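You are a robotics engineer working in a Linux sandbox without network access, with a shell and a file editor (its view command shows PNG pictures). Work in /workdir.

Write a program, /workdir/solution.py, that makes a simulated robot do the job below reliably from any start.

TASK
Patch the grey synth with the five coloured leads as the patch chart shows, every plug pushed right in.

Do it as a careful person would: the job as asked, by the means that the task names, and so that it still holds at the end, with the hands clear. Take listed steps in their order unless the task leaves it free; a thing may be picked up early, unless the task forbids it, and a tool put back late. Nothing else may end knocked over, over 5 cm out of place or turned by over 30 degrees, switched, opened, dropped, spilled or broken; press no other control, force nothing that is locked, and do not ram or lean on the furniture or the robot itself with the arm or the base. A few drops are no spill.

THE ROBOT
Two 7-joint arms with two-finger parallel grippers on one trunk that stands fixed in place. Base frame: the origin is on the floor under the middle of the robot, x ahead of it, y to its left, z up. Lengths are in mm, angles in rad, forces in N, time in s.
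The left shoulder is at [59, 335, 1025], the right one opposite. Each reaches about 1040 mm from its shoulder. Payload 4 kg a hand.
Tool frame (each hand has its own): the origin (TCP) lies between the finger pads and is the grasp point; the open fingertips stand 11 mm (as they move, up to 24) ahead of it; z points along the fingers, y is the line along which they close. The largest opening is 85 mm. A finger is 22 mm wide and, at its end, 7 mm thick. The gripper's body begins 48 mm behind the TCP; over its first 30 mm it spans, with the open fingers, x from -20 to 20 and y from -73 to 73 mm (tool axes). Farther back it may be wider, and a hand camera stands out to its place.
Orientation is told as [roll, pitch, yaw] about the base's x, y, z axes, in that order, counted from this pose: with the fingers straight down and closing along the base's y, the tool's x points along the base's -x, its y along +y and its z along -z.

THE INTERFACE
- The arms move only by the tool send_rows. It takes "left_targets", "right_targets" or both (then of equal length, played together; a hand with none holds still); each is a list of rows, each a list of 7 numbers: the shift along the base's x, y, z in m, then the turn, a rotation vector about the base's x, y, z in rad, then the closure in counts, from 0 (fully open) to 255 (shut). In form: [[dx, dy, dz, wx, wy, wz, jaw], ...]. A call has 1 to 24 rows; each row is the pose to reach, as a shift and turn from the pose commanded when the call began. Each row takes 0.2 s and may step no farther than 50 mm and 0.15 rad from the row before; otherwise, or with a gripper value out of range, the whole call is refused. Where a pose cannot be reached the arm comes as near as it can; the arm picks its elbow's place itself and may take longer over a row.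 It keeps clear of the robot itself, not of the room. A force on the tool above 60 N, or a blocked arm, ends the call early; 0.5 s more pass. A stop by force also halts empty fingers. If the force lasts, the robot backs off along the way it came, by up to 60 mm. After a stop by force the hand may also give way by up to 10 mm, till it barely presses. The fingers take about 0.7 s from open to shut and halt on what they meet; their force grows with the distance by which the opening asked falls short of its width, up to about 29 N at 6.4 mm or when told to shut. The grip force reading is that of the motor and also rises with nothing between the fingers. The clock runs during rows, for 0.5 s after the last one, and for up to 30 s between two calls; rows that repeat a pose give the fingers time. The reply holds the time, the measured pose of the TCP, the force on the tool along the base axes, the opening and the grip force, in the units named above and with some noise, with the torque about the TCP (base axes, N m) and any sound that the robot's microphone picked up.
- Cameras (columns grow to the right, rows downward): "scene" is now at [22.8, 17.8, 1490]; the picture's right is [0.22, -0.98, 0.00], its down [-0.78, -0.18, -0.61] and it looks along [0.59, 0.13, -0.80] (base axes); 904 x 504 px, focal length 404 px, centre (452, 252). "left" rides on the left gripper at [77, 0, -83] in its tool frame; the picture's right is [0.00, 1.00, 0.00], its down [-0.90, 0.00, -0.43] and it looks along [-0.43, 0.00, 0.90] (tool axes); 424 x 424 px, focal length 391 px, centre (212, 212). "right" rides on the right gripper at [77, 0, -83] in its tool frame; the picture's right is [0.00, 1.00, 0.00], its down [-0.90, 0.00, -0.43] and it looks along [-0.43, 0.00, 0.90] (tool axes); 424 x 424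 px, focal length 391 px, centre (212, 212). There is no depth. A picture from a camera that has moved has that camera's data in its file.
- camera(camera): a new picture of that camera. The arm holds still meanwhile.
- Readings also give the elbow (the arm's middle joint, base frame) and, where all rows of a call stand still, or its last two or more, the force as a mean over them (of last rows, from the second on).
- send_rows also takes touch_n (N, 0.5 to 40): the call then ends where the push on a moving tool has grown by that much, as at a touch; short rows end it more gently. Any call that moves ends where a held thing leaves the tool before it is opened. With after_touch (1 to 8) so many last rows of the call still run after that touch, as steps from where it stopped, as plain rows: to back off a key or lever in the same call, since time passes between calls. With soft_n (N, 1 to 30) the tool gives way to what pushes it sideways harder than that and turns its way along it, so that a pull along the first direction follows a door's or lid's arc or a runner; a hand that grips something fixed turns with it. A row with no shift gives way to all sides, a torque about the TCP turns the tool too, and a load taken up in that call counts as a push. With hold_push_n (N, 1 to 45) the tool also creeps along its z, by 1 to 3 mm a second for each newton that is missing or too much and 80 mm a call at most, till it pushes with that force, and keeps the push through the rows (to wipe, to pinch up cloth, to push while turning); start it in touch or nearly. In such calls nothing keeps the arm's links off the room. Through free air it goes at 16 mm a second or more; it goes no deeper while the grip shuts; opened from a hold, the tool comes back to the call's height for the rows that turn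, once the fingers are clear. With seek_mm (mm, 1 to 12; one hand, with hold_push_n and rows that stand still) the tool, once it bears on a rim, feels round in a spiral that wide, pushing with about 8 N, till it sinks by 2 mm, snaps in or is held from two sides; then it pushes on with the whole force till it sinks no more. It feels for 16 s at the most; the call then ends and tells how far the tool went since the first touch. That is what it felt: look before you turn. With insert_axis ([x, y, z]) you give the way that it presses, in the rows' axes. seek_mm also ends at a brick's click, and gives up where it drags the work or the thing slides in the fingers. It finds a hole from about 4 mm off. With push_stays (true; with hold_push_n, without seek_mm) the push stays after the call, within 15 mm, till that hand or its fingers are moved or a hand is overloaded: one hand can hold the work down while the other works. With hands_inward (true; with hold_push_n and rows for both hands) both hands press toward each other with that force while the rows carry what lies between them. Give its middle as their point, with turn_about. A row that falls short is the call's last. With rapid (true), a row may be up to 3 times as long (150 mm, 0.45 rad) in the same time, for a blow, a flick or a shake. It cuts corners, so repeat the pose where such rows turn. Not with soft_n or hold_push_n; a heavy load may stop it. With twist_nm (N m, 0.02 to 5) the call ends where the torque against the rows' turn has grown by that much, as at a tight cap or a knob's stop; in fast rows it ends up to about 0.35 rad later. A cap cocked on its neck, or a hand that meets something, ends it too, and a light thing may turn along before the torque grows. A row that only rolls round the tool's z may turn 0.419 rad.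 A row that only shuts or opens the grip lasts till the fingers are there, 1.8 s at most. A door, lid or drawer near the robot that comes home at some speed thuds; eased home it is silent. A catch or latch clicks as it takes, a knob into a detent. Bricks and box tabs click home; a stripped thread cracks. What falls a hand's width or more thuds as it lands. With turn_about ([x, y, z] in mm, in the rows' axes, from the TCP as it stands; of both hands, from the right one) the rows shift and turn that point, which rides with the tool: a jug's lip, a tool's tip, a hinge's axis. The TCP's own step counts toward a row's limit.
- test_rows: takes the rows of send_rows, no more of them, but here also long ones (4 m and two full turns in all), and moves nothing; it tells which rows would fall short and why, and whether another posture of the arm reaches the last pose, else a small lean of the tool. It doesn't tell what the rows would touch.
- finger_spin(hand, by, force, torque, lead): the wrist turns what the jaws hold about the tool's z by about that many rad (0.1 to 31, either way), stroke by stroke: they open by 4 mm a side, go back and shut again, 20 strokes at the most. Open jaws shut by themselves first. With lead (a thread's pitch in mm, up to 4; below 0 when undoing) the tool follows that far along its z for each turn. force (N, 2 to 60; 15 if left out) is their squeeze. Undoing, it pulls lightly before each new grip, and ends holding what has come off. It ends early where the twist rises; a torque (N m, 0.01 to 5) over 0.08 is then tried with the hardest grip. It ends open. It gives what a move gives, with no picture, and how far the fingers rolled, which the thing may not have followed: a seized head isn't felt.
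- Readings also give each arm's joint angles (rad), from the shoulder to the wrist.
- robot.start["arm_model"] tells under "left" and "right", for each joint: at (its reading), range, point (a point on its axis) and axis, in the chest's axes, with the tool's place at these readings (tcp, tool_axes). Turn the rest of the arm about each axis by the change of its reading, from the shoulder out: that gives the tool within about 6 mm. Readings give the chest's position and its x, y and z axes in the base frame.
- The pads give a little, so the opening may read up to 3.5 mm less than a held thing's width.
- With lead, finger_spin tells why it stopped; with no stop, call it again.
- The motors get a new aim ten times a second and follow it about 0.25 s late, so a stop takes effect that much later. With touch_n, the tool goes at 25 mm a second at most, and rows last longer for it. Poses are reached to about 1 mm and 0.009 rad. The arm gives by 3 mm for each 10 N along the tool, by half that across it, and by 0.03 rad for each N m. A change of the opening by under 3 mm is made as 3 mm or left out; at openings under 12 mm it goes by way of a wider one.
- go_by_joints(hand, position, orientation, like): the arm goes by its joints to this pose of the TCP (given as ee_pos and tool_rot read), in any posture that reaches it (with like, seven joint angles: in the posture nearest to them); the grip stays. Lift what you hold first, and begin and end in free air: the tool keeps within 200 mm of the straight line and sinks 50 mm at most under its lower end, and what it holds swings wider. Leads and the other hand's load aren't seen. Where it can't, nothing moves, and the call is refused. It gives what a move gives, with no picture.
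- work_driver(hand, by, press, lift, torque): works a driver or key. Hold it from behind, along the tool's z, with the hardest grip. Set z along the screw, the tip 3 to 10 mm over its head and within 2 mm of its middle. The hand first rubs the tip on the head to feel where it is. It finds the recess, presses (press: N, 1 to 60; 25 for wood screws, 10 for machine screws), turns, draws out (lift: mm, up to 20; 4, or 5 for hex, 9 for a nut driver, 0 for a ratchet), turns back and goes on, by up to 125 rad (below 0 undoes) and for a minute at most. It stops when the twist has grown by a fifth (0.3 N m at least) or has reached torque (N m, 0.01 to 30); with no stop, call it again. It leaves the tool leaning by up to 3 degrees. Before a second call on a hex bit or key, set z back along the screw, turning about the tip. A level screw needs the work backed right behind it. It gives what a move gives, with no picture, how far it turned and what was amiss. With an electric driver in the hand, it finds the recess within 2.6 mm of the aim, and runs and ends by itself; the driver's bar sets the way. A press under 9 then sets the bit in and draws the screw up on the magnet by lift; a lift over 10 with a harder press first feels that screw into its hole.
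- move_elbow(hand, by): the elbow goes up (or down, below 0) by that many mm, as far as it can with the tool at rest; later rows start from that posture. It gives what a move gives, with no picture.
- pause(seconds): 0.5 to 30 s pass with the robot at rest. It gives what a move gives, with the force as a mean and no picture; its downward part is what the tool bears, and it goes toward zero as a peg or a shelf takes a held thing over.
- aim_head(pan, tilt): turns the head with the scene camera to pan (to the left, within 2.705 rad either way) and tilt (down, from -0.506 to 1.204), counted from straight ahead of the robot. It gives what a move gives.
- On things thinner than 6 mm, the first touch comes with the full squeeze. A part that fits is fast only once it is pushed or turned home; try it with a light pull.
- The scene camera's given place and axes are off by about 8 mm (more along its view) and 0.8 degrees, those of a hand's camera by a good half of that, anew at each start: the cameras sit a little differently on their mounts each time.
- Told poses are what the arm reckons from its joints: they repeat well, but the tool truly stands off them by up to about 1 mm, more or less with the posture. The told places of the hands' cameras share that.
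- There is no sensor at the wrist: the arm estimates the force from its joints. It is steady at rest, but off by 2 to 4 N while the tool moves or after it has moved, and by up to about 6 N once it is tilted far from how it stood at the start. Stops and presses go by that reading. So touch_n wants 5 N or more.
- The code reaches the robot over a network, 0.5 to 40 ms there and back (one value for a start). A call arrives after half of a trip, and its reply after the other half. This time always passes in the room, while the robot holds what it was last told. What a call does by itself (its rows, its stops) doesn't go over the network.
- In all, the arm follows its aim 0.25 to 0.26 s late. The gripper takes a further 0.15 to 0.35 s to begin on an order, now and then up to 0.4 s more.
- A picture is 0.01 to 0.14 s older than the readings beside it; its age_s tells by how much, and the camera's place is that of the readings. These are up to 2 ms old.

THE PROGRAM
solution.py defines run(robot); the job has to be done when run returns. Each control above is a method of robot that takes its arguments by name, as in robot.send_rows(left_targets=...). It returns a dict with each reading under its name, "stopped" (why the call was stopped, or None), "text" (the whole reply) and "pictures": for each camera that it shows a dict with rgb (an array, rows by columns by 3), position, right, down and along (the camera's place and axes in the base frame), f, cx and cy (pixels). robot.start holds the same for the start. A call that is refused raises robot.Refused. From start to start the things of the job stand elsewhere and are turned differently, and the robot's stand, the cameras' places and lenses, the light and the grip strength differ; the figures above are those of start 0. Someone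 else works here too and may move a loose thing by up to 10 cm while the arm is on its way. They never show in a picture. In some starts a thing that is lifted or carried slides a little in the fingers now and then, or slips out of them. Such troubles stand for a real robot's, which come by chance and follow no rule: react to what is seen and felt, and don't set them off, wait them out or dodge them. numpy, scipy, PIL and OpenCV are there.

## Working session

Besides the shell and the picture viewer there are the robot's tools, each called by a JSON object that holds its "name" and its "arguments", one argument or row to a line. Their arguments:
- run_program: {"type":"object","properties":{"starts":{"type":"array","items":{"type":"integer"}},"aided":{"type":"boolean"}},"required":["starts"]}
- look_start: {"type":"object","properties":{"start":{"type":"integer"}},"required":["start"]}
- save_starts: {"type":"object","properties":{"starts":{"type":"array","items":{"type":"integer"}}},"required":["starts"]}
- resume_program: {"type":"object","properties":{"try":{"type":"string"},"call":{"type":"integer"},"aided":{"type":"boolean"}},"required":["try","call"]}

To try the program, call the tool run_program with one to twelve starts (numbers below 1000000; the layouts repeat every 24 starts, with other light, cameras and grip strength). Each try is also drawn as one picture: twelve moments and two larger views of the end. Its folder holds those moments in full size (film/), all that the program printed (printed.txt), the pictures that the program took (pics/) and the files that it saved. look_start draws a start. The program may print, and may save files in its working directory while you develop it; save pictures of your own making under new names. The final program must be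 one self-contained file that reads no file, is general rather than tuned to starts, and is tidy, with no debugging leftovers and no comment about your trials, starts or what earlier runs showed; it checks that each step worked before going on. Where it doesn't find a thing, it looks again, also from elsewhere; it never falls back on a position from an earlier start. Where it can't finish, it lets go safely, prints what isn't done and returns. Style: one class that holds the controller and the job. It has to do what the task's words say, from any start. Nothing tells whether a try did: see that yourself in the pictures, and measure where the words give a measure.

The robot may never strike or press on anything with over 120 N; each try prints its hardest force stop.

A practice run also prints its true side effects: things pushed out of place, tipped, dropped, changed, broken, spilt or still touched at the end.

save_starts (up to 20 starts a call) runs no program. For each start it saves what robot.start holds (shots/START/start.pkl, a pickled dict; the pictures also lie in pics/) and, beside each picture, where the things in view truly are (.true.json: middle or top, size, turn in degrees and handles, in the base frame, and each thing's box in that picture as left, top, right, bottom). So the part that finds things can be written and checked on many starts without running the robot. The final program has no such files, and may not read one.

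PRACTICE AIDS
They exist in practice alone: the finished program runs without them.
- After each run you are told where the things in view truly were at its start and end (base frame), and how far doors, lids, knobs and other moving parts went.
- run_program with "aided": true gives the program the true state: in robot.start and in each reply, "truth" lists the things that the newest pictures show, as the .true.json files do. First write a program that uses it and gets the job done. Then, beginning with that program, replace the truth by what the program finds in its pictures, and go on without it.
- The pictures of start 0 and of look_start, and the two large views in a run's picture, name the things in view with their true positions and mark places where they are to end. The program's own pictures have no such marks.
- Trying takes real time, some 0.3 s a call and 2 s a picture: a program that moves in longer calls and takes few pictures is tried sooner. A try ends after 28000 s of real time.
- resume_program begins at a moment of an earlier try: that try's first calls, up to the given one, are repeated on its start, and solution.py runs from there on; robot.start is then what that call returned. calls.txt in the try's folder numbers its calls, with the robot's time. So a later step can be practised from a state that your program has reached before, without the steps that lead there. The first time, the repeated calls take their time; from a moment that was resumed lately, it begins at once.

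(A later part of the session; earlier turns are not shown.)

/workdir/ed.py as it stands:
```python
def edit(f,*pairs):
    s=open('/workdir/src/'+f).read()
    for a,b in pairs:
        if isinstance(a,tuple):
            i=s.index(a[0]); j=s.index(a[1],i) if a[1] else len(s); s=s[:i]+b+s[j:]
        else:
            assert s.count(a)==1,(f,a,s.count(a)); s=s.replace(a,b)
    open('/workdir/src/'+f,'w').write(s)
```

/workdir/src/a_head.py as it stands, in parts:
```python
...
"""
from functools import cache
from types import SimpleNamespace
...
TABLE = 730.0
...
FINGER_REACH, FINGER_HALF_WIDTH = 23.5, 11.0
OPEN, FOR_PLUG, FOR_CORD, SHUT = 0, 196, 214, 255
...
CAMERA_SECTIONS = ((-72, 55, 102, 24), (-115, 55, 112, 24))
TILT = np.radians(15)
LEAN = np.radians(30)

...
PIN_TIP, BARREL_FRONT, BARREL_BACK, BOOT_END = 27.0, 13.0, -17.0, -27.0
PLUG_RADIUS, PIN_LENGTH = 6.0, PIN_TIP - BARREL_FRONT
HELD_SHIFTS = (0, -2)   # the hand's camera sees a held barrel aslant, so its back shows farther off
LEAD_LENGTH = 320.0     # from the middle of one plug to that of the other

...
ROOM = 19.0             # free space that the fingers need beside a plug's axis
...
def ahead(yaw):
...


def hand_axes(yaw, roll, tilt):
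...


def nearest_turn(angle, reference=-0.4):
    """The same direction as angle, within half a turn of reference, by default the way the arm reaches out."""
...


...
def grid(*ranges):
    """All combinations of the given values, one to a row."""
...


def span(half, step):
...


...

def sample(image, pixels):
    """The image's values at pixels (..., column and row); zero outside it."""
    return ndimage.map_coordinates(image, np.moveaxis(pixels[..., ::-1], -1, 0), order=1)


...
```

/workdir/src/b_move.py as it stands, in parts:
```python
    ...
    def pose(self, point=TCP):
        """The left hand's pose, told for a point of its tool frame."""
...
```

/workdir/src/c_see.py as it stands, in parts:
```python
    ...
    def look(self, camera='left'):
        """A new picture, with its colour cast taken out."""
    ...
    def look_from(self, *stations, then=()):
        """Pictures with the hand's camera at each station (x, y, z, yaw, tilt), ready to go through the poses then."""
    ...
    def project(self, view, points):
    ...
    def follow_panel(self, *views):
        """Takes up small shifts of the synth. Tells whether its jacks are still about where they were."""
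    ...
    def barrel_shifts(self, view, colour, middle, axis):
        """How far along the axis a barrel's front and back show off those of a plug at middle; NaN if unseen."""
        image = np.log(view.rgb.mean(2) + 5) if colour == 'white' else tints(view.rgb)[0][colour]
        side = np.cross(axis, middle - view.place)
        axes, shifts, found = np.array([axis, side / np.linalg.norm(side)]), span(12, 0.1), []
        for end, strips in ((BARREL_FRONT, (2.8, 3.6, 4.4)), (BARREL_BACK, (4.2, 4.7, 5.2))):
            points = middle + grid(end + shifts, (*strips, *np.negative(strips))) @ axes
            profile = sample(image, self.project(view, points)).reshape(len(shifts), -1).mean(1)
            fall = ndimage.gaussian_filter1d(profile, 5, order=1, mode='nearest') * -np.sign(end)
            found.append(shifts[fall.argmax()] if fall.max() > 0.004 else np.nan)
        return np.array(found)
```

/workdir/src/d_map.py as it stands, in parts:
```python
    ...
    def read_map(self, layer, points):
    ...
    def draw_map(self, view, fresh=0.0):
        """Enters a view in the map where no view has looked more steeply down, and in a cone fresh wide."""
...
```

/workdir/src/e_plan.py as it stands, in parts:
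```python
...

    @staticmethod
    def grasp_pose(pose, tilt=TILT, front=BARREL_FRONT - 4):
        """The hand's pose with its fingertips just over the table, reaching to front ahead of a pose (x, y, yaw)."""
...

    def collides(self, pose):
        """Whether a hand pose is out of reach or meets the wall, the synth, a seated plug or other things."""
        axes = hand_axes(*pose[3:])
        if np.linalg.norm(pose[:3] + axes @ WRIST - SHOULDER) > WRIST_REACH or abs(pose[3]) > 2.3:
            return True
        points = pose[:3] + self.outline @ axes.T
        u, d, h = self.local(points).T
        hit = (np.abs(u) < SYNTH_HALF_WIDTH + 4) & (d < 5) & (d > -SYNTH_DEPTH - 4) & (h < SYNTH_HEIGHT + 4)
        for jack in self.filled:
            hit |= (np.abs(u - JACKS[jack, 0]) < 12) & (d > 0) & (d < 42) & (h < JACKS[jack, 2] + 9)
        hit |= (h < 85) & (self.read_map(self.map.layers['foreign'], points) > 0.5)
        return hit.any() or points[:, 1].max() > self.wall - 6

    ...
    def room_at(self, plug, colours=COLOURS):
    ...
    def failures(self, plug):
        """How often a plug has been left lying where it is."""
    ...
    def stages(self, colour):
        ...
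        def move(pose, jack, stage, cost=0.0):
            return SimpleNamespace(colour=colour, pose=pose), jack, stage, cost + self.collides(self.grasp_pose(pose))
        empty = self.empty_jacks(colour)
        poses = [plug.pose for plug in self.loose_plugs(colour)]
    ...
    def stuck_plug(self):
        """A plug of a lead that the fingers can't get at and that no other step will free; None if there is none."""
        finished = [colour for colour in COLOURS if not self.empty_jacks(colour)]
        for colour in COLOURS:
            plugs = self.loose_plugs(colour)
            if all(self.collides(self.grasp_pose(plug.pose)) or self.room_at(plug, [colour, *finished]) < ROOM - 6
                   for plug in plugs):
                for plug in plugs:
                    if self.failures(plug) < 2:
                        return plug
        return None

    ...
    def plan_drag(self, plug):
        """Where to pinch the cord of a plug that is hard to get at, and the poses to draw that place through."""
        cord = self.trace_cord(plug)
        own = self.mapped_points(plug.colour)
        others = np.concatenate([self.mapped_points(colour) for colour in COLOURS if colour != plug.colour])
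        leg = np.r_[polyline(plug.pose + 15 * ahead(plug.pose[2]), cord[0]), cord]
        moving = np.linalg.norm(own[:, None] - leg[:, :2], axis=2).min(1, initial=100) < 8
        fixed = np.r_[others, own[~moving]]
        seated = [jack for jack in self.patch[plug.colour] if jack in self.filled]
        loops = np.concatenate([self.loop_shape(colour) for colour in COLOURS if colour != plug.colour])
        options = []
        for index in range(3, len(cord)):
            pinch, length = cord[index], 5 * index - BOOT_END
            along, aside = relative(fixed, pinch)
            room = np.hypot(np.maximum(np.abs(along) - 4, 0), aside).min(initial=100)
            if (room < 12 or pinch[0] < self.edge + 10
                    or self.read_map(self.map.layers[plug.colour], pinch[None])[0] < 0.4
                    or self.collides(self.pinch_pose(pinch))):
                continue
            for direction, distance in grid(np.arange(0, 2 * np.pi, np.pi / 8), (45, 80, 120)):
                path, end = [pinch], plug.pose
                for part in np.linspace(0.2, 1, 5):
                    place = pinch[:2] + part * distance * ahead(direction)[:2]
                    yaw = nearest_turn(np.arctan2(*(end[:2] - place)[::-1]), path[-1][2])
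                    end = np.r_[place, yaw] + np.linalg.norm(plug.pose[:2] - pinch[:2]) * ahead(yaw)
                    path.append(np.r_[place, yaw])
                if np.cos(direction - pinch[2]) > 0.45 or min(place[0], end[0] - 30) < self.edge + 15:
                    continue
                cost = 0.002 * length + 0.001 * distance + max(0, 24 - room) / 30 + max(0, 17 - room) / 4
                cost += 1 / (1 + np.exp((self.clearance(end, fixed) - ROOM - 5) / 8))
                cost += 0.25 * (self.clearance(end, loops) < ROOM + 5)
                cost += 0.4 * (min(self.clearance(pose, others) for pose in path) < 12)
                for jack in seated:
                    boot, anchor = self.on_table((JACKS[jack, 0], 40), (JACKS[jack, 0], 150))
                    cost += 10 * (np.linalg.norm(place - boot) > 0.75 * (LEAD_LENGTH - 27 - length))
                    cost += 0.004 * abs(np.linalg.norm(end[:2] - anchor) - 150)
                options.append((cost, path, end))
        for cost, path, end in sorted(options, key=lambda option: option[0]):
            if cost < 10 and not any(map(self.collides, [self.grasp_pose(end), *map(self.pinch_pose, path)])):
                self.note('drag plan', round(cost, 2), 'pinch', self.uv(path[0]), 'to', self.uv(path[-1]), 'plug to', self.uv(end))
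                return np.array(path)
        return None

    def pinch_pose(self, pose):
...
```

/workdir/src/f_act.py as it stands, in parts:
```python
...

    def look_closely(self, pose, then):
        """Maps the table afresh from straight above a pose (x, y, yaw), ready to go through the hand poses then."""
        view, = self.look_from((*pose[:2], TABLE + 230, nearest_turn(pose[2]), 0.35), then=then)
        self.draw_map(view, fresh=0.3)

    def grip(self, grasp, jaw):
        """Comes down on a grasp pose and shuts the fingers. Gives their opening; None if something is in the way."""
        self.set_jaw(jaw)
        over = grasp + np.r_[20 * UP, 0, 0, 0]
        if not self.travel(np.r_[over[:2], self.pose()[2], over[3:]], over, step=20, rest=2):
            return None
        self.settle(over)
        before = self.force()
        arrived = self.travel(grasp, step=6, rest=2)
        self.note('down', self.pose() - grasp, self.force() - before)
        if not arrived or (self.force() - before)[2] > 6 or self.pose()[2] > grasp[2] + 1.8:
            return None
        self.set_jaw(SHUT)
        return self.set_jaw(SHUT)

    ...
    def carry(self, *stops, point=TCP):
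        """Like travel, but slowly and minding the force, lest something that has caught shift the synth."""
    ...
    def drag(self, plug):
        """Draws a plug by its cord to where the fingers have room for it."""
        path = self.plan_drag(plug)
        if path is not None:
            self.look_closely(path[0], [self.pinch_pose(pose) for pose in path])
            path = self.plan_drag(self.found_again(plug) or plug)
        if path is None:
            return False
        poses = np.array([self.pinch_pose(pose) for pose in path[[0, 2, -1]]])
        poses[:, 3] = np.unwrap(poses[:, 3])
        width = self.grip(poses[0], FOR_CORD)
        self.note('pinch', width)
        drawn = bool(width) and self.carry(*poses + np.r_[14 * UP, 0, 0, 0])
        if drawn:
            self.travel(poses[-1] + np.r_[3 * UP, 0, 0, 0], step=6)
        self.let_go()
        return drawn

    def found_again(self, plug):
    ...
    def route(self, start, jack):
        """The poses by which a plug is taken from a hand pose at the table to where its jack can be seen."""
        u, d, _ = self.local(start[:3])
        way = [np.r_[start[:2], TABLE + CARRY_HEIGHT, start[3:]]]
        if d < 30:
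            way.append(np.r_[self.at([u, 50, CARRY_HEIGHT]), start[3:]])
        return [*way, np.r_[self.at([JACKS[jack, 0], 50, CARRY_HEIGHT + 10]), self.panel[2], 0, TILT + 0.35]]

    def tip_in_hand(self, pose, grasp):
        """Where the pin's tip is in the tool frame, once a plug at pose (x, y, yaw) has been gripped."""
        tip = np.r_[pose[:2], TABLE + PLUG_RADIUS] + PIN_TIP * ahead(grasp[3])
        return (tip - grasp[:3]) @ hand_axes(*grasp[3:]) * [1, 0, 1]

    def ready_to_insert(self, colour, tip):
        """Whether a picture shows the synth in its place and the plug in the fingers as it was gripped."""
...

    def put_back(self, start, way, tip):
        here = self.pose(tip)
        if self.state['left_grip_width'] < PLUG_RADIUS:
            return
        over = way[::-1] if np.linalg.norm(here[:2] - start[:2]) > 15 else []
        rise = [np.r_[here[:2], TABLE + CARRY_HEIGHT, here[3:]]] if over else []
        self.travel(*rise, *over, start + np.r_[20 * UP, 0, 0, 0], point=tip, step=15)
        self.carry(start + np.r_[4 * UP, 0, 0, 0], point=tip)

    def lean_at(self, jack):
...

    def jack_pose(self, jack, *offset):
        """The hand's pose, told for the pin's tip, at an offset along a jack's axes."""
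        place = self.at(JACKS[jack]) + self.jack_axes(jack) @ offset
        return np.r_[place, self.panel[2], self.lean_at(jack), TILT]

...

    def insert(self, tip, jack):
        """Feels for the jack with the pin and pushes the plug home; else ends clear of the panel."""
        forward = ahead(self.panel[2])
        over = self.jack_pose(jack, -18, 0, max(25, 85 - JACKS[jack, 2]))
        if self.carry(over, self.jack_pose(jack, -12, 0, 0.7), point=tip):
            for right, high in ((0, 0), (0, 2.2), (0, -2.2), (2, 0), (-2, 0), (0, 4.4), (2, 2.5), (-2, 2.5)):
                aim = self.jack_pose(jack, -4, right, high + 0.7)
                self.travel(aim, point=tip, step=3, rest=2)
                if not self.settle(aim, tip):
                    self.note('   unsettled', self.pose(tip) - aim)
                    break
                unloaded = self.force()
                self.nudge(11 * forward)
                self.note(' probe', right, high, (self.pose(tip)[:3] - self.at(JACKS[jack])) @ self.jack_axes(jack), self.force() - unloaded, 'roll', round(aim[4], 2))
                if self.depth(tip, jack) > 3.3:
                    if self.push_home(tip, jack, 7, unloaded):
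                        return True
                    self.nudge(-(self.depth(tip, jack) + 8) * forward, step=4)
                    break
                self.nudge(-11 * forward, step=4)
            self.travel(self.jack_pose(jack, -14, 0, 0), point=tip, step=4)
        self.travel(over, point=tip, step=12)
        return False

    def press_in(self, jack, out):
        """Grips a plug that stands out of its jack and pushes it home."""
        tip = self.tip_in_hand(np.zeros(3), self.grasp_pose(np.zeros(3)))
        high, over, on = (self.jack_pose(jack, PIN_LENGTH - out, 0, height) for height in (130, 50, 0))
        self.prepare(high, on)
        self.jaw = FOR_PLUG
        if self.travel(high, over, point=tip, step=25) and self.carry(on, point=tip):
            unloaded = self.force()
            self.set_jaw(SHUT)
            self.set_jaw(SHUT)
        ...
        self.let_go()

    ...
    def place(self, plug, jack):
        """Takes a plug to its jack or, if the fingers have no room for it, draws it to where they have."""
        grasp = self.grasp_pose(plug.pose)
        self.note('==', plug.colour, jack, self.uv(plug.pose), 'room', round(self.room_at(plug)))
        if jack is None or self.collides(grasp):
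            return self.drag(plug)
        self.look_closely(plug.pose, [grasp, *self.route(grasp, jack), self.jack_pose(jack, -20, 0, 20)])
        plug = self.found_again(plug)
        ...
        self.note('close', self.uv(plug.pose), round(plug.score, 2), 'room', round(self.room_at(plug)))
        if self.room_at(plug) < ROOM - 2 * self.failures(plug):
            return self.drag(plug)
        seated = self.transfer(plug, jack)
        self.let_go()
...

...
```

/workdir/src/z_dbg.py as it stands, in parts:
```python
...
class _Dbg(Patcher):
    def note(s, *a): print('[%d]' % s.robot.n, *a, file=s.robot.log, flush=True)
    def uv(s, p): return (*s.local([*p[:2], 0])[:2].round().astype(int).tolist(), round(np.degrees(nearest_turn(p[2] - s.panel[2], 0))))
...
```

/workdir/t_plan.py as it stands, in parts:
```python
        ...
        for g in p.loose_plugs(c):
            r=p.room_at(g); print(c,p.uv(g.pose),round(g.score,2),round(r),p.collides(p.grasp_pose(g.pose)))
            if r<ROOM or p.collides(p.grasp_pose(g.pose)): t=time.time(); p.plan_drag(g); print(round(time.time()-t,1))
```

View /workdir/v/a.png

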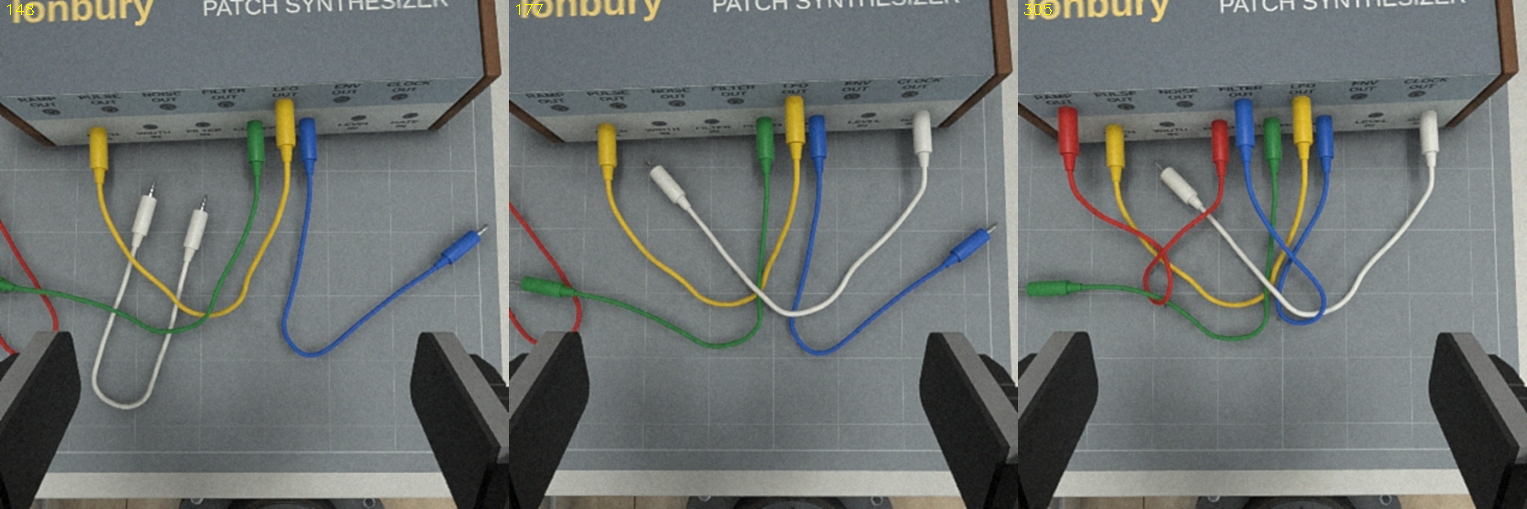

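```bash
cd /workdir && python3 - <<'E'
from ed import edit
edit('a_head.py',
("TILT = np.radians(15)\n","""# Ways to take a plug, the best first: the hand's tilt, and how far ahead of the plug's middle the fingers reach.
GRIPS = ((0.26, 9.0), (0.26, 4.0), (0.39, 5.0), (0.52, 6.0))
"""),
("HELD_SHIFTS = (0, -2)   # the hand's camera sees a held barrel aslant, so its back shows farther off\n",""),
("def sample(image",'''def table_grasp(pose, tilt, front):
    """The hand's pose with its fingertips just over the table, reaching to front ahead of a pose (x, y, yaw)."""
    low = FINGER_REACH * np.cos(tilt) + FINGER_HALF_WIDTH * np.sin(tilt)
    fore = FINGER_REACH * np.sin(tilt) + FINGER_HALF_WIDTH * np.cos(tilt)
    return np.r_[np.r_[pose[:2], TABLE + low + 0.8] + ahead(pose[2]) * (front - fore), nearest_turn(pose[2]), 0, tilt]


def held(pose, grasp):
    """A plug at a pose (x, y, yaw) on the table as a grasp holds it: its tip in the tool frame and the hand's tilt."""
    tip = np.r_[pose[:2], TABLE + PLUG_RADIUS] + PIN_TIP * ahead(grasp[3])
    return SimpleNamespace(tip=(tip - grasp[:3]) @ hand_axes(*grasp[3:]) * [1, 0, 1], tilt=grasp[5])


def sample(image'''))
edit('c_see.py',
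(("        side = np.cross(axis",None),'''        side = np.cross(axis, middle - view.place)
        axes, shifts, found = np.array([axis, side / np.linalg.norm(side)]), span(12, 0.1), []
        for end, aside in ((BARREL_FRONT, 3.8), (BARREL_BACK, 4.7)):
            slant = abs((middle - view.place) @ axis + end) / np.linalg.norm(side)
            rim = end + np.sign(end) * slant * np.sqrt(PLUG_RADIUS ** 2 - aside ** 2)
            points = middle + grid(rim + shifts, np.outer((-1, 1), aside + span(0.5, 0.5)).ravel()) @ axes
            profile = sample(image, self.project(view, points)).reshape(len(shifts), -1).mean(1)
            fall = ndimage.gaussian_filter1d(profile, 5, order=1, mode='nearest') * -np.sign(end)
            found.append(shifts[fall.argmax()] if fall.max() > 0.004 else np.nan)
        return np.array(found)

'''))
edit('e_plan.py',
(("    @staticmethod\n    def grasp_pose","    def collides"),""),
("    @staticmethod\n    def clearance",'''    def grasp_for(self, pose, grips=GRIPS):
        """The first of the grips that the hand can take at a pose (x, y, yaw); None if it can take none."""
        return next((grasp for grip in grips if not self.collides(grasp := table_grasp(pose, *grip))), None)

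    @staticmethod
    def clearance'''),
("""            return SimpleNamespace(colour=colour, pose=pose), jack, stage, cost + self.collides(self.grasp_pose(pose))
""","""            cost += 0.8 * (self.grasp_for(pose) is None) + 0.2 * (self.grasp_for(pose, GRIPS[:1]) is None)
            return SimpleNamespace(colour=colour, pose=pose), jack, stage, cost
"""),
("self.collides(self.grasp_pose(plug.pose)) or self.room_at","self.grasp_for(plug.pose) is None or self.room_at"),
('''"""Where to pinch the cord of a plug that is hard to get at, and the poses to draw that place through."""''','''"""The hand's poses that pinch the cord of a plug that is hard to get at and draw it free; None if none do."""'''),
("""            if (room < 12 or pinch[0] < self.edge + 10
                    or self.read_map(self.map.layers[plug.colour], pinch[None])[0] < 0.4
                    or self.collides(self.pinch_pose(pinch))):
                continue
""","""            seen = self.read_map(self.map.layers[plug.colour], pinch[None])[0] > 0.4
            grasp = self.grasp_for(pinch, CORD_GRIPS)
            if room < 12 or pinch[0] < self.edge + 10 or not seen or grasp is None:
                continue
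"""),
("cost = 0.002 * length + 0.001 * distance +","cost = 0.002 * length + 0.001 * distance + 0.5 * grasp[5] +"),
(("                options.append((cost, path, end))",None),'''                options.append((cost, grasp[5], path, end))
        for cost, tilt, path, end in sorted(options, key=lambda option: option[0]):
            poses = np.array([table_grasp(pose, tilt, dict(CORD_GRIPS)[tilt]) for pose in path])
            if cost < 10 and self.grasp_for(end) is not None and not any(map(self.collides, poses)):
                self.note('drag plan', round(cost, 2), 'pinch', self.uv(path[0]), tilt, 'to', self.uv(path[-1]), 'plug to', self.uv(end))
                return poses[[0, 2, -1]]
        return None

'''))
edit('a_head.py',("(0.52, 6.0))\n","(0.52, 6.0))\nCORD_GRIPS = ((0.0, 11.0), (0.26, 16.0))\n"))
edit('f_act.py',
(("    def look_closely","    def grip"),'''    def look_closely(self, place, grasp, *then):
        """Maps the table afresh from straight above a place, ready to go through a grasp and the poses then."""
        view, = self.look_from((*place[:2], TABLE + 230, grasp[3], 0.35), then=(grasp, *then))
        self.draw_map(view, fresh=0.3)

'''),
(("        path = self.plan_drag(plug)","        width = self.grip(poses"),'''        poses = self.plan_drag(plug)
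        if poses is not None:
            self.look_closely(poses[0], *poses)
            poses = self.plan_drag(self.found_again(plug) or plug)
        if poses is None:
            return False
'''),
("self.panel[2], 0, TILT + 0.35]]","self.panel[2], 0, 0.61]]"),
(("    def tip_in_hand","    def put_back"),'''    def ready_to_insert(self, colour, hold):
        """Whether a picture shows the synth in its place and the plug in the fingers as it was gripped."""
        view = self.look()
        place, axes = view.tool
        axis = axes @ hand_axes(0, 0, hold.tilt)[0]
        shifts = self.barrel_shifts(view, colour, place + axes @ hold.tip - PIN_TIP * axis, axis)
        before = self.panel
        in_place = self.follow_panel(view)
        self.note('front', shifts, 'tilt', round(hold.tilt, 2), 'width', self.state['left_grip_width'], in_place, 'panel', (self.panel - before) * [1, 1, 100])
        self.checked &= in_place
        return in_place and (np.abs(shifts) < 2).any()

    def transfer(self, plug, grasp, jack):
        """Takes a plug from the table to a jack and pushes it home; if that fails, puts it back."""
        width = self.grip(grasp, FOR_PLUG)
        self.note('shut', width)
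        if width is None or abs(width - 2 * PLUG_RADIUS) > 2:
            return False
        hold = held(plug.pose, self.pose())
        start = self.pose(hold.tip)
        way = self.route(start, jack)
        if self.carry(*way, point=hold.tip) and self.ready_to_insert(plug.colour, hold) and self.insert(hold, jack):
            return True
        self.put_back(start, way[:-1], hold.tip)
        return False

'''),
("def jack_pose(self, jack, *offset):","def jack_pose(self, jack, tilt, *offset):"),
("self.lean_at(jack), TILT]","self.lean_at(jack), tilt]"),
("    def insert(self, tip, jack):","    def insert(self, hold, jack):"),
("        forward = ahead(self.panel[2])\n        over = self.jack_pose(jack, -18,","        forward, tip, pose_at = ahead(self.panel[2]), hold.tip, partial(self.jack_pose, jack, hold.tilt)\n        over = pose_at(-18,"),
("self.jack_pose(jack, -12, 0, 0.7)","pose_at(-12, 0, 0.7)"),("self.jack_pose(jack, -4, right","pose_at(-4, right"),("self.jack_pose(jack, -14, 0, 0)","pose_at(-14, 0, 0)"),
("""        tip = self.tip_in_hand(np.zeros(3), self.grasp_pose(np.zeros(3)))
        high, over, on = (self.jack_pose(jack, PIN_LENGTH - out, 0, height) for height in (130, 50, 0))
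""","""        tip = held(np.zeros(3), table_grasp(np.zeros(3), *GRIPS[0])).tip
        high, over, on = (self.jack_pose(jack, GRIPS[0][0], PIN_LENGTH - out, 0, height) for height in (130, 50, 0))
"""),
("        grasp = self.grasp_pose(plug.pose)\n        self.note('=='","        grasp = self.grasp_for(plug.pose)\n        self.note('=='"),
("if jack is None or self.collides(grasp):","if jack is None or grasp is None:"),
("self.look_closely(plug.pose, [grasp, *self.route(grasp, jack), self.jack_pose(jack, -20, 0, 20)])","self.look_closely(plug.pose, grasp, *self.route(grasp, jack), self.jack_pose(jack, grasp[5], -20, 0, 20))"),
("        if self.room_at(plug) < ROOM - 2 * self.failures(plug):\n","        grasp = self.grasp_for(plug.pose)\n        if grasp is None or self.room_at(plug) < ROOM - 2 * self.failures(plug):\n"),
("self.transfer(plug, jack)","self.transfer(plug, grasp, jack)"))
edit('a_head.py',("from functools import cache","from functools import cache, partial"))
E
grep -n "TILT\|grasp_pose\|pinch_pose" src/*; sed -i 's/p.collides(p.grasp_pose(g.pose)))$/(None if p.grasp_for(g.pose) is None else p.grasp_for(g.pose)[5]))/; s/or p.collides(p.grasp_pose(g.pose)):/or p.grasp_for(g.pose) is None:/' t_plan.py
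sh mk.sh; python3 t_plan.py 011_start0 22 24 26;  python3 t_plan.py 011_start0 175 177 179; python3 t_plan.py 011_start0 303 305 307; python3 t_insp.py 011_start13 2>&1 | head -8
```

```text
synth ok True 0.5
[999] loose R(-213, 18, 24) R(-252, 35, 24) Y(15, 116, -3) Y(57, 117, -3) G(-292, -30, -11) G(-334, -38, -11) B(168, 97, -31) B(132, 75, -31) W(-39, 70, -16) W(-79, 56, -17)
[999] plan cost 2.71
[999] plan cost time 0.7
yellow 7 (15, 116, -3) 35.5 0.9
red (-213, 18, 24) 0.97 37 0.39
red (-252, 35, 24) 0.97 35 0.26
yellow (15, 116, -3) 0.98 36 0.26
yellow (57, 117, -3) 0.96 31 0.26
green (-292, -30, -11) 0.96 37 0.26
green (-334, -38, -11) 0.96 35 None
0.0
blue (168, 97, -31) 0.98 37 0.26
blue (132, 75, -31) 0.98 35 0.26
white (-39, 70, -16) 1.0 37 0.26
white (-79, 56, -17) 0.98 35 0.26
synth ok True 0.4
[999] loose R(-212, 19, 33) R(-251, 36, 30) G(-167, 113, 77) B(168, 94, -55) W(-70, 34, 38)
[999] plan cost 1.7
[999] plan cost time 0.3
red 0 (-212, 19, 33) 35.73772269796364 0.5
red (-212, 19, 33) 0.98 36 0.52
red (-251, 36, 30) 0.98 36 0.26
green (-167, 113, 77) 0.97 9 0.26
[999] drag plan 0.87 pinch (-112, 127, 71) 0.0 to (-40, 161, 68) plug to (-93, 140, 68)
0.6
blue (168, 94, -55) 0.98 62 0.26
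white (-70, 34, 38) 0.99 23 0.26
synth ok True 0.4
[999] loose G(-170, 114, 89) W(-68, 35, 42)
[999] plan cost time 0.1
white None (-68, 35, 42) 21.053763860354167 0.2
green (-170, 114, 89) 0.97 65 0.26
white (-68, 35, 42) 0.93 21 None
[999] drag plan 1.69 pinch (-27, 82, 39) 0.26 to (0, 158, 26) plug to (-28, 102, 26)
0.2
011_start13 71 
011_start13 100 
011_start13 129 r0:0.1 r9:0.2
011_start13 159 r9:1.0
011_start13 186 r9:0.8 g10:0.9
011_start13 261 w13:2.0 y4:0.9
011_start13 291 r9:0.4 w13:1.2 g10:0.3 y4:0.3 w6:1.7
[[  -0.2     0.43   -0.74    1.56    0.39    1.14   -0.62  227.29  371.72 1408.74  520.    200.   1010.  ]
```

```bash
cd /workdir && ls && wc -l src/*.py solution.py && cat mk.sh lg.sh
```

```text
ba0.py
ba1.py
base.py
ed.py
exp.py
lay.py
lg.sh
map999.png
mk.sh
mo.py
mont.py
pics
rec.py
runs
shots
solution.py
src
start0
syn.py
t_ch.py
t_ch0.py
t_col.py
t_hand.py
t_ik.py
t_ik2.py
t_insp.py
t_map.py
t_plan.py
t_plug.py
t_reach.py
t_syn.py
t_wall.py
t_white.py
v
   191 src/a_head.py
   113 src/b_move.py
   205 src/c_see.py
    92 src/d_map.py
   176 src/e_plan.py
   267 src/f_act.py
    45 src/z_dbg.py
  1089 solution.py
  2178 total
cd /workdir; if [ "$1" = final ]; then cat src/[a-y]_*.py > solution.py; else cat src/*.py > solution.py; fi; python3 -m pyflakes solution.py 2>/dev/null; python3 -c "import solution"
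# usage: lg.sh RUN [starts...]  short digest
r=$1; shift
for s in "$@"; do echo "#### $r $s"; grep -v -E "standoff| push|down|true in|plan cost|loose|close|shut 1[12]|took|posture" runs/${r}_start$s/log.txt | sed -e 's/ width 1[12].[05]//' -e 's/panel \[ *[-0-9. ]*\]$//' -e "s/{'red.*//" | cut -c1-200; done
```

```bash
cd /workdir && cat src/a_head.py src/b_move.py
```

```text
"""Patches the synth as its chart shows, one plug at a time, with the left hand.

Lengths are in mm, angles in rad. A hand pose is [x, y, z, yaw, roll, tilt]: the camera side of the
hand faces the heading yaw, the fingers point ahead by tilt, and the hand leans to its right by roll.
Places at the synth are (u, d, h): right of the panel's middle, in front of it and over the table.
"""
from functools import cache, partial
from types import SimpleNamespace

import cv2
import numpy as np
from scipy import ndimage
from scipy.optimize import least_squares
from scipy.spatial.transform import Rotation

TABLE = 730.0
UP = np.array([0.0, 0.0, 1.0])

# The hand, in its tool frame.
TCP = np.zeros(3)
LENS = np.array([77.0, 0.0, -83.0])
FINGER_REACH, FINGER_HALF_WIDTH = 23.5, 11.0
OPEN, FOR_PLUG, FOR_CORD, SHUT = 0, 196, 214, 255
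# Cross-sections (z, x from, x to, half-width in y) of the nearly shut hand and wrist, and of the camera.
HAND_SECTIONS = ((23, -11, 11, 18), (0, -13, 13, 25), (-26, -16, 16, 41), (-62, -16, 16, 64), (-90, -36, 36, 46),
                 (-140, -42, 42, 42), (-160, -48, 80, 50), (-360, -48, 48, 55))
CAMERA_SECTIONS = ((-72, 55, 102, 24), (-115, 55, 112, 24))
# Ways to take a plug, the best first: the hand's tilt, and how far ahead of the plug's middle the fingers reach.
GRIPS = ((0.26, 9.0), (0.26, 4.0), (0.39, 5.0), (0.52, 6.0))
CORD_GRIPS = ((0.0, 11.0), (0.26, 16.0))
LEAN = np.radians(30)

# The left arm. Its posture is changed at HOME, where there is room on all sides.
SHOULDER, WRIST = np.array([59.0, 335.0, 1025.0]), np.array([0.0, 0.0, -309.0])
WRIST_REACH, ELBOW_RADIUS = 712.0, 55.0
HOME = np.array([520.0, 200.0, 1010.0, 0.0, 0.0, 0.15])

# The synth. Jacks 0 to 6 are the upper row and 7 to 13 the lower one, each from the left.
SYNTH_HALF_WIDTH, SYNTH_DEPTH, SYNTH_HEIGHT = 158.0, 99.0, 100.0
JACKS = np.array([(-123.5 + 38 * k + 19 * row, 0, 72.5 - 35 * row) for row in (0, 1) for k in range(7)])

# The chart draws the panel enlarged on a leaning card, its upper jacks at this height.
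CHART_SCALE, CHART_LEAN, CHART_HEIGHT = 1.3, np.radians(30), 125.0

# A plug, along its axis from its middle.
PIN_TIP, BARREL_FRONT, BARREL_BACK, BOOT_END = 27.0, 13.0, -17.0, -27.0
PLUG_RADIUS, PIN_LENGTH = 6.0, PIN_TIP - BARREL_FRONT
LEAD_LENGTH = 320.0     # from the middle of one plug to that of the other

CARRY_HEIGHT = 95.0
SNAG_FORCE = 8.0
PUSH_FORCE = 17.0       # more would shift the synth
ROOM = 19.0             # free space that the fingers need beside a plug's axis
ROUNDS = 45
# Where the table is mapped from: how far to either side, in front of the panel and up.
SURVEYS = ((190, 90, 370), (270, 190, 370), (260, 10, 330), (110, 130, 280))

# Hue, its tolerance and the saturation of the coloured leads.
HUES = {'red': (2, 14, 0.66), 'yellow': (46, 11, 0.72), 'green': (130, 35, 0.44), 'blue': (219, 20, 0.60)}
COLOURS = (*HUES, 'white')


def ahead(yaw):
    return np.array([np.cos(yaw), np.sin(yaw), 0.0])


def hand_axes(yaw, roll, tilt):
    return Rotation.from_euler('ZXY', [yaw, roll, -tilt]).as_matrix() * [1, -1, -1]


def nearest_turn(angle, reference=-0.4):
    """The same direction as angle, within half a turn of reference, by default the way the arm reaches out."""
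    return reference + (angle - reference + np.pi) % (2 * np.pi) - np.pi


def tool_frames(poses, point=TCP, step=45.0):
    """The tool's places and axes, a row apart, that take a point of it through the poses."""
    poses = np.array(poses, float)
    path = [poses[0]]
    for stop in poses[1:]:
        turn = np.abs(stop[3:] - path[-1][3:]).sum()
        way = np.linalg.norm(stop[:3] - path[-1][:3]) + turn * np.linalg.norm(point)
        path += list(np.linspace(path[-1], stop, 2 + int(max(way / step, turn / 0.14)))[1:])
    return [(pose[:3] - hand_axes(*pose[3:]) @ point, hand_axes(*pose[3:])) for pose in path]


def grid(*ranges):
    """All combinations of the given values, one to a row."""
    return np.stack(np.meshgrid(*ranges, indexing='ij'), -1).reshape(-1, len(ranges)).astype(float)


def span(half, step):
    return np.arange(-half, half + step / 2, step)


def placed(points, poses):
    """Points (ahead, left, ...) of a thing at each of its poses (x, y, yaw): poses by points by coordinates."""
    points, poses = np.asarray(points, float), np.atleast_2d(poses)
    cos, sin = np.cos(poses[:, 2:3]), np.sin(poses[:, 2:3])
    result = np.repeat(points[None], len(poses), 0)
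    result[..., 0] = poses[:, 0:1] + cos * points[:, 0] - sin * points[:, 1]
    result[..., 1] = poses[:, 1:2] + sin * points[:, 0] + cos * points[:, 1]
    return result


def relative(points, pose):
    """How far ahead and to the left of a pose (x, y, yaw) the points are."""
    return placed(points[:, :2] - pose[:2], [0, 0, -pose[2]])[0].T


def polyline(*corners, step=4.0):
    return np.concatenate([np.linspace(a, b, 2 + int(np.linalg.norm(np.subtract(b, a)) / step))
                           for a, b in zip(corners, corners[1:])])


def hand_outline():
    """Points along the edges of the hand, in its tool frame."""
    return np.concatenate([polyline(*[(section[x], y * section[3], section[0]) for section in sections], step=12)
                           for sections in (HAND_SECTIONS, CAMERA_SECTIONS) for x in (1, 2) for y in (-1, 0, 1)])


@cache
def lean_for(jack, filled):
    """The roll with which the hand passes the plugs in the filled jacks round a jack; None if there is none."""
    u, _, h = (JACKS[list(filled - {jack})] - JACKS[jack]).T
    z, _, _, half_width = np.transpose(HAND_SECTIONS)
    for lean in (0, LEAN, -LEAN):
        aside, up = u * np.cos(lean) - h * np.sin(lean), u * np.sin(lean) + h * np.cos(lean)
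        if (np.abs(aside) > PLUG_RADIUS + np.interp(up, FINGER_REACH - 2 - z, half_width, left=-np.inf)).all():
            return lean
    return None


def table_grasp(pose, tilt, front):
    """The hand's pose with its fingertips just over the table, reaching to front ahead of a pose (x, y, yaw)."""
    low = FINGER_REACH * np.cos(tilt) + FINGER_HALF_WIDTH * np.sin(tilt)
    fore = FINGER_REACH * np.sin(tilt) + FINGER_HALF_WIDTH * np.cos(tilt)
    return np.r_[np.r_[pose[:2], TABLE + low + 0.8] + ahead(pose[2]) * (front - fore), nearest_turn(pose[2]), 0, tilt]


def held(pose, grasp):
    """A plug at a pose (x, y, yaw) on the table as a grasp holds it: its tip in the tool frame and the hand's tilt."""
    tip = np.r_[pose[:2], TABLE + PLUG_RADIUS] + PIN_TIP * ahead(grasp[3])
    return SimpleNamespace(tip=(tip - grasp[:3]) @ hand_axes(*grasp[3:]) * [1, 0, 1], tilt=grasp[5])


def sample(image, pixels):
    """The image's values at pixels (..., column and row); zero outside it."""
    return ndimage.map_coordinates(image, np.moveaxis(pixels[..., ::-1], -1, 0), order=1)


def tints(rgb):
    """For each coloured lead, how well each pixel fits its colour, from 0 to 1; then hue and saturation."""
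    hue, saturation, value = cv2.split(cv2.cvtColor(rgb / np.float32(255), cv2.COLOR_RGB2HSV))
    saturation = saturation * value / (value + 0.05)
    fits = {}
    for colour, (middle, tolerance, full) in HUES.items():
        off = np.abs((hue - middle + 180) % 360 - 180)
        fits[colour] = np.clip((saturation / full - 0.2) / 0.65, 0, 1) * np.clip(3 - 2.5 * off / tolerance, 0, 1)
    return fits, hue, saturation


def bright_strips(light, tinted, known):
    """How much each pixel of a map looks like part of a bright thing that is no wider than a plug, from 0 to 1."""
    light = cv2.GaussianBlur(light, (0, 0), 0.8)
    usual = ndimage.percentile_filter(np.where(known, light, np.median(light[known]))[2::5, 2::5], 70, 11)
    bare = np.where(cv2.dilate(tinted, np.ones((5, 5))) < 0.4, light, cv2.resize(usual, light.shape[::-1]))
    ground = cv2.morphologyEx(np.where(known, bare, np.float32(255)), cv2.MORPH_OPEN,
                              cv2.getStructuringElement(cv2.MORPH_ELLIPSE, (17, 17)))
    return np.clip((light / (ground + 1) - 1.14) / 0.26, 0, 1)


class Patcher:
    def __init__(self, robot):
        self.robot = robot
        self.state = robot.start
        self.jaw = OPEN
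        self.mount = np.zeros(6)      # how the hand camera truly sits: shift and turn in its own axes
        self.panel = None             # x, y and yaw of the foot of the panel's middle
        self.sightings = []           # (view, jack, pixel)
        self.chart = None             # x, y and yaw of the drawing on the chart
        self.patch = {}               # colour: its two jacks
        self.filled = {}              # jack: colour
        self.checked = True           # whether the synth and its plugs are known to be as noted
        self.popped = False           # whether a plug was heard coming out since they were looked at
        self.wall = SHOULDER[1] + 120     # the y of the wall on the left; taken as close till it is seen
        self.edge = None              # the x of the table's front edge
        self.map = None
        self.setbacks = []            # plugs, as they lay, that could not be had
        self.outline = hand_outline()

    # ------------------------------------------------------------------ moving

    def tool(self, hand='left'):
        """The measured place and axes of a tool."""
        turn = Rotation.from_euler('xyz', self.state[hand + '_tool_rot']).as_matrix()
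        return np.array(self.state[hand + '_ee_pos'], float), turn * [-1, 1, -1]

    def pose(self, point=TCP):
        """The left hand's pose, told for a point of its tool frame."""
        place, axes = self.tool()
        yaw, roll, pitch = Rotation.from_matrix(axes * [1, -1, -1]).as_euler('ZXY')
        return np.r_[place + axes @ point, nearest_turn(yaw), roll, -pitch]

    def send(self, rows, **options):
        self.state = self.robot.send_rows(left_targets=[[*map(float, row), self.jaw] for row in rows], **options)
        self.popped |= self.heard('pop')

    def heard(self, sound):
        return any(line.startswith('heard') and sound in line for line in self.state['text'].splitlines())

    def travel(self, *stops, point=TCP, step=45.0, rest=1, **options):
        """Takes a point of the tool through the poses given. Tells whether it arrived."""
        frames = tool_frames([self.pose(point), *stops], point, step)
        frames += frames[-1:] * rest
        for first in range(0, len(frames) - 1, 20):
            (place, axes), *following = frames[first:first + 21]
            self.send([np.r_[(p - place) / 1000, Rotation.from_matrix(a @ axes.T).as_rotvec()] for p, a in following],
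                      **options)
            if self.state['stopped'] or np.linalg.norm(self.tool()[0] - following[-1][0]) > 12:
                return False
        miss = self.pose(point) - stops[-1]
        return np.linalg.norm(miss[:3]) < 4 and np.linalg.norm(miss[3:]) < 0.04

    def settle(self, pose, point=TCP):
        """Takes out what little is left between the measured pose and the one wanted. Tells whether it is little."""
        for _ in range(2):
            miss = self.pose(point) - pose
            if np.linalg.norm(miss[:3]) > 3:
                return False
            if np.linalg.norm(miss[:3]) > 0.4 or np.linalg.norm(miss[3:]) > 0.006:
                self.travel(pose, point=point, step=5)
        return np.linalg.norm((self.pose(point) - pose)[:3]) < 1.5

    def nudge(self, shift, step=2.5, rest=2):
        """Shifts the commanded pose, which differs from the measured one while the hand pushes."""
        count = 1 + int(np.linalg.norm(shift) / step)
        self.send([np.r_[np.asarray(shift) * min(k / count, 1) / 1000, 0, 0, 0] for k in range(1, count + rest + 1)])

    def set_jaw(self, jaw):
        self.jaw = jaw
        self.send([np.zeros(6)] * 2)
        return self.state['left_grip_width']

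    def force(self):
        return np.array(self.state['left_wrist_force'], float)

    def arm(self, postures):
        """For each row of joint angles: the joints' places and axes, and the tool's place and axes."""
        model = self.robot.start['arm_model']['left']
        turn = np.tile(np.transpose(self.state['chest axes']), (len(postures), 1, 1))
        shift, places, axes = self.state['chest position'], [], []
        for point, axis, angles in zip(model['point'], model['axis'], (postures - model['at']).T):
            places.append(turn @ point + shift)
            axes.append(turn @ axis)
            turn = Rotation.from_rotvec(axes[-1] * angles[:, None]).as_matrix() @ turn
            shift = places[-1] - turn @ point
        return np.stack(places, 1), np.stack(axes, 1), turn @ model['tcp'] + shift, turn @ np.transpose(model['tool_axes'])

    def foresee(self, postures, frames):
        """Where postures lead as the arm follows tool frames by the least joint motion, and their margins.

        A margin tells how far the elbow stays from the wall and the head, and the joints from their ends.
        """
        low, high = np.transpose(self.robot.start['arm_model']['left']['range'])
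        margins = []
        for place, axes in frames:
            joints, spins, tcp, tool = self.arm(postures)
            effects = np.concatenate([np.cross(spins, tcp[:, None] - joints) / 1000, spins], 2)
            miss = np.c_[(place - tcp) / 1000, Rotation.from_matrix(axes @ tool.transpose(0, 2, 1)).as_rotvec()]
            elbow = joints[:, 3]
            margins += [self.wall - ELBOW_RADIUS - elbow[:, 1], np.hypot(elbow[:, 0], elbow[:, 1]) - 170,
                        250 * np.minimum(postures - low, high - postures).min(1)]
            damped = effects.transpose(0, 2, 1) @ effects + 2e-4 * np.eye(6)
            postures = postures + (effects @ np.linalg.solve(damped, miss[..., None]))[..., 0]
        return postures, np.min(margins, 0)

    def take_posture(self, *poses):
        """Puts the arm, at home, into the posture from which it follows the hand through the poses most freely."""
        guesses = np.array([(0.3 + 0.7 * swing, 0.3, swing, 1.7, -0.3 * swing, 1, -0.3) for swing in span(1.6, 0.1)])
        postures, _ = self.foresee(guesses, tool_frames([HOME]) * 6)
        _, margins = self.foresee(postures, tool_frames([HOME, *poses, HOME], step=25))
        self.note('posture', margins.round()[::2], ndimage.minimum_filter1d(margins, 3).argmax())
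        turn = Rotation.from_matrix(hand_axes(*HOME[3:]) * [-1, 1, -1]).as_euler('xyz')
        self.state = self.robot.go_by_joints(hand='left', position=HOME[:3].tolist(), orientation=turn.tolist(),
                                             like=postures[ndimage.minimum_filter1d(margins, 3).argmax()].tolist())
        self.note('   took', postures[ndimage.minimum_filter1d(margins, 3).argmax()], np.array(self.state['left_joint angles']), self.pose() - HOME)

    def prepare(self, *poses):
        """Changes the arm's posture unless it can follow the hand through the poses and home as it is."""
        frames = tool_frames([self.pose(), *poses, HOME], step=25)
        if self.foresee(np.array([self.state['left_joint angles']]), frames)[1][0] < 35:
            self.travel(HOME)
            self.take_posture(*poses)

    def clear_the_stage(self):
        """Parks the right hand and takes the left one home, where its camera is on the far side."""
        shift = (np.array([380, -400, 1120]) - self.tool('right')[0]) / 1000
        count = 1 + int(np.linalg.norm(shift) / 0.045)
        self.state = self.robot.send_rows(
            right_targets=[[*map(float, shift * k / count), 0, 0, 0, OPEN] for k in range(1, count + 1)])
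        self.travel(np.r_[HOME[:3], self.pose()[3:]])
        self.take_posture()
```

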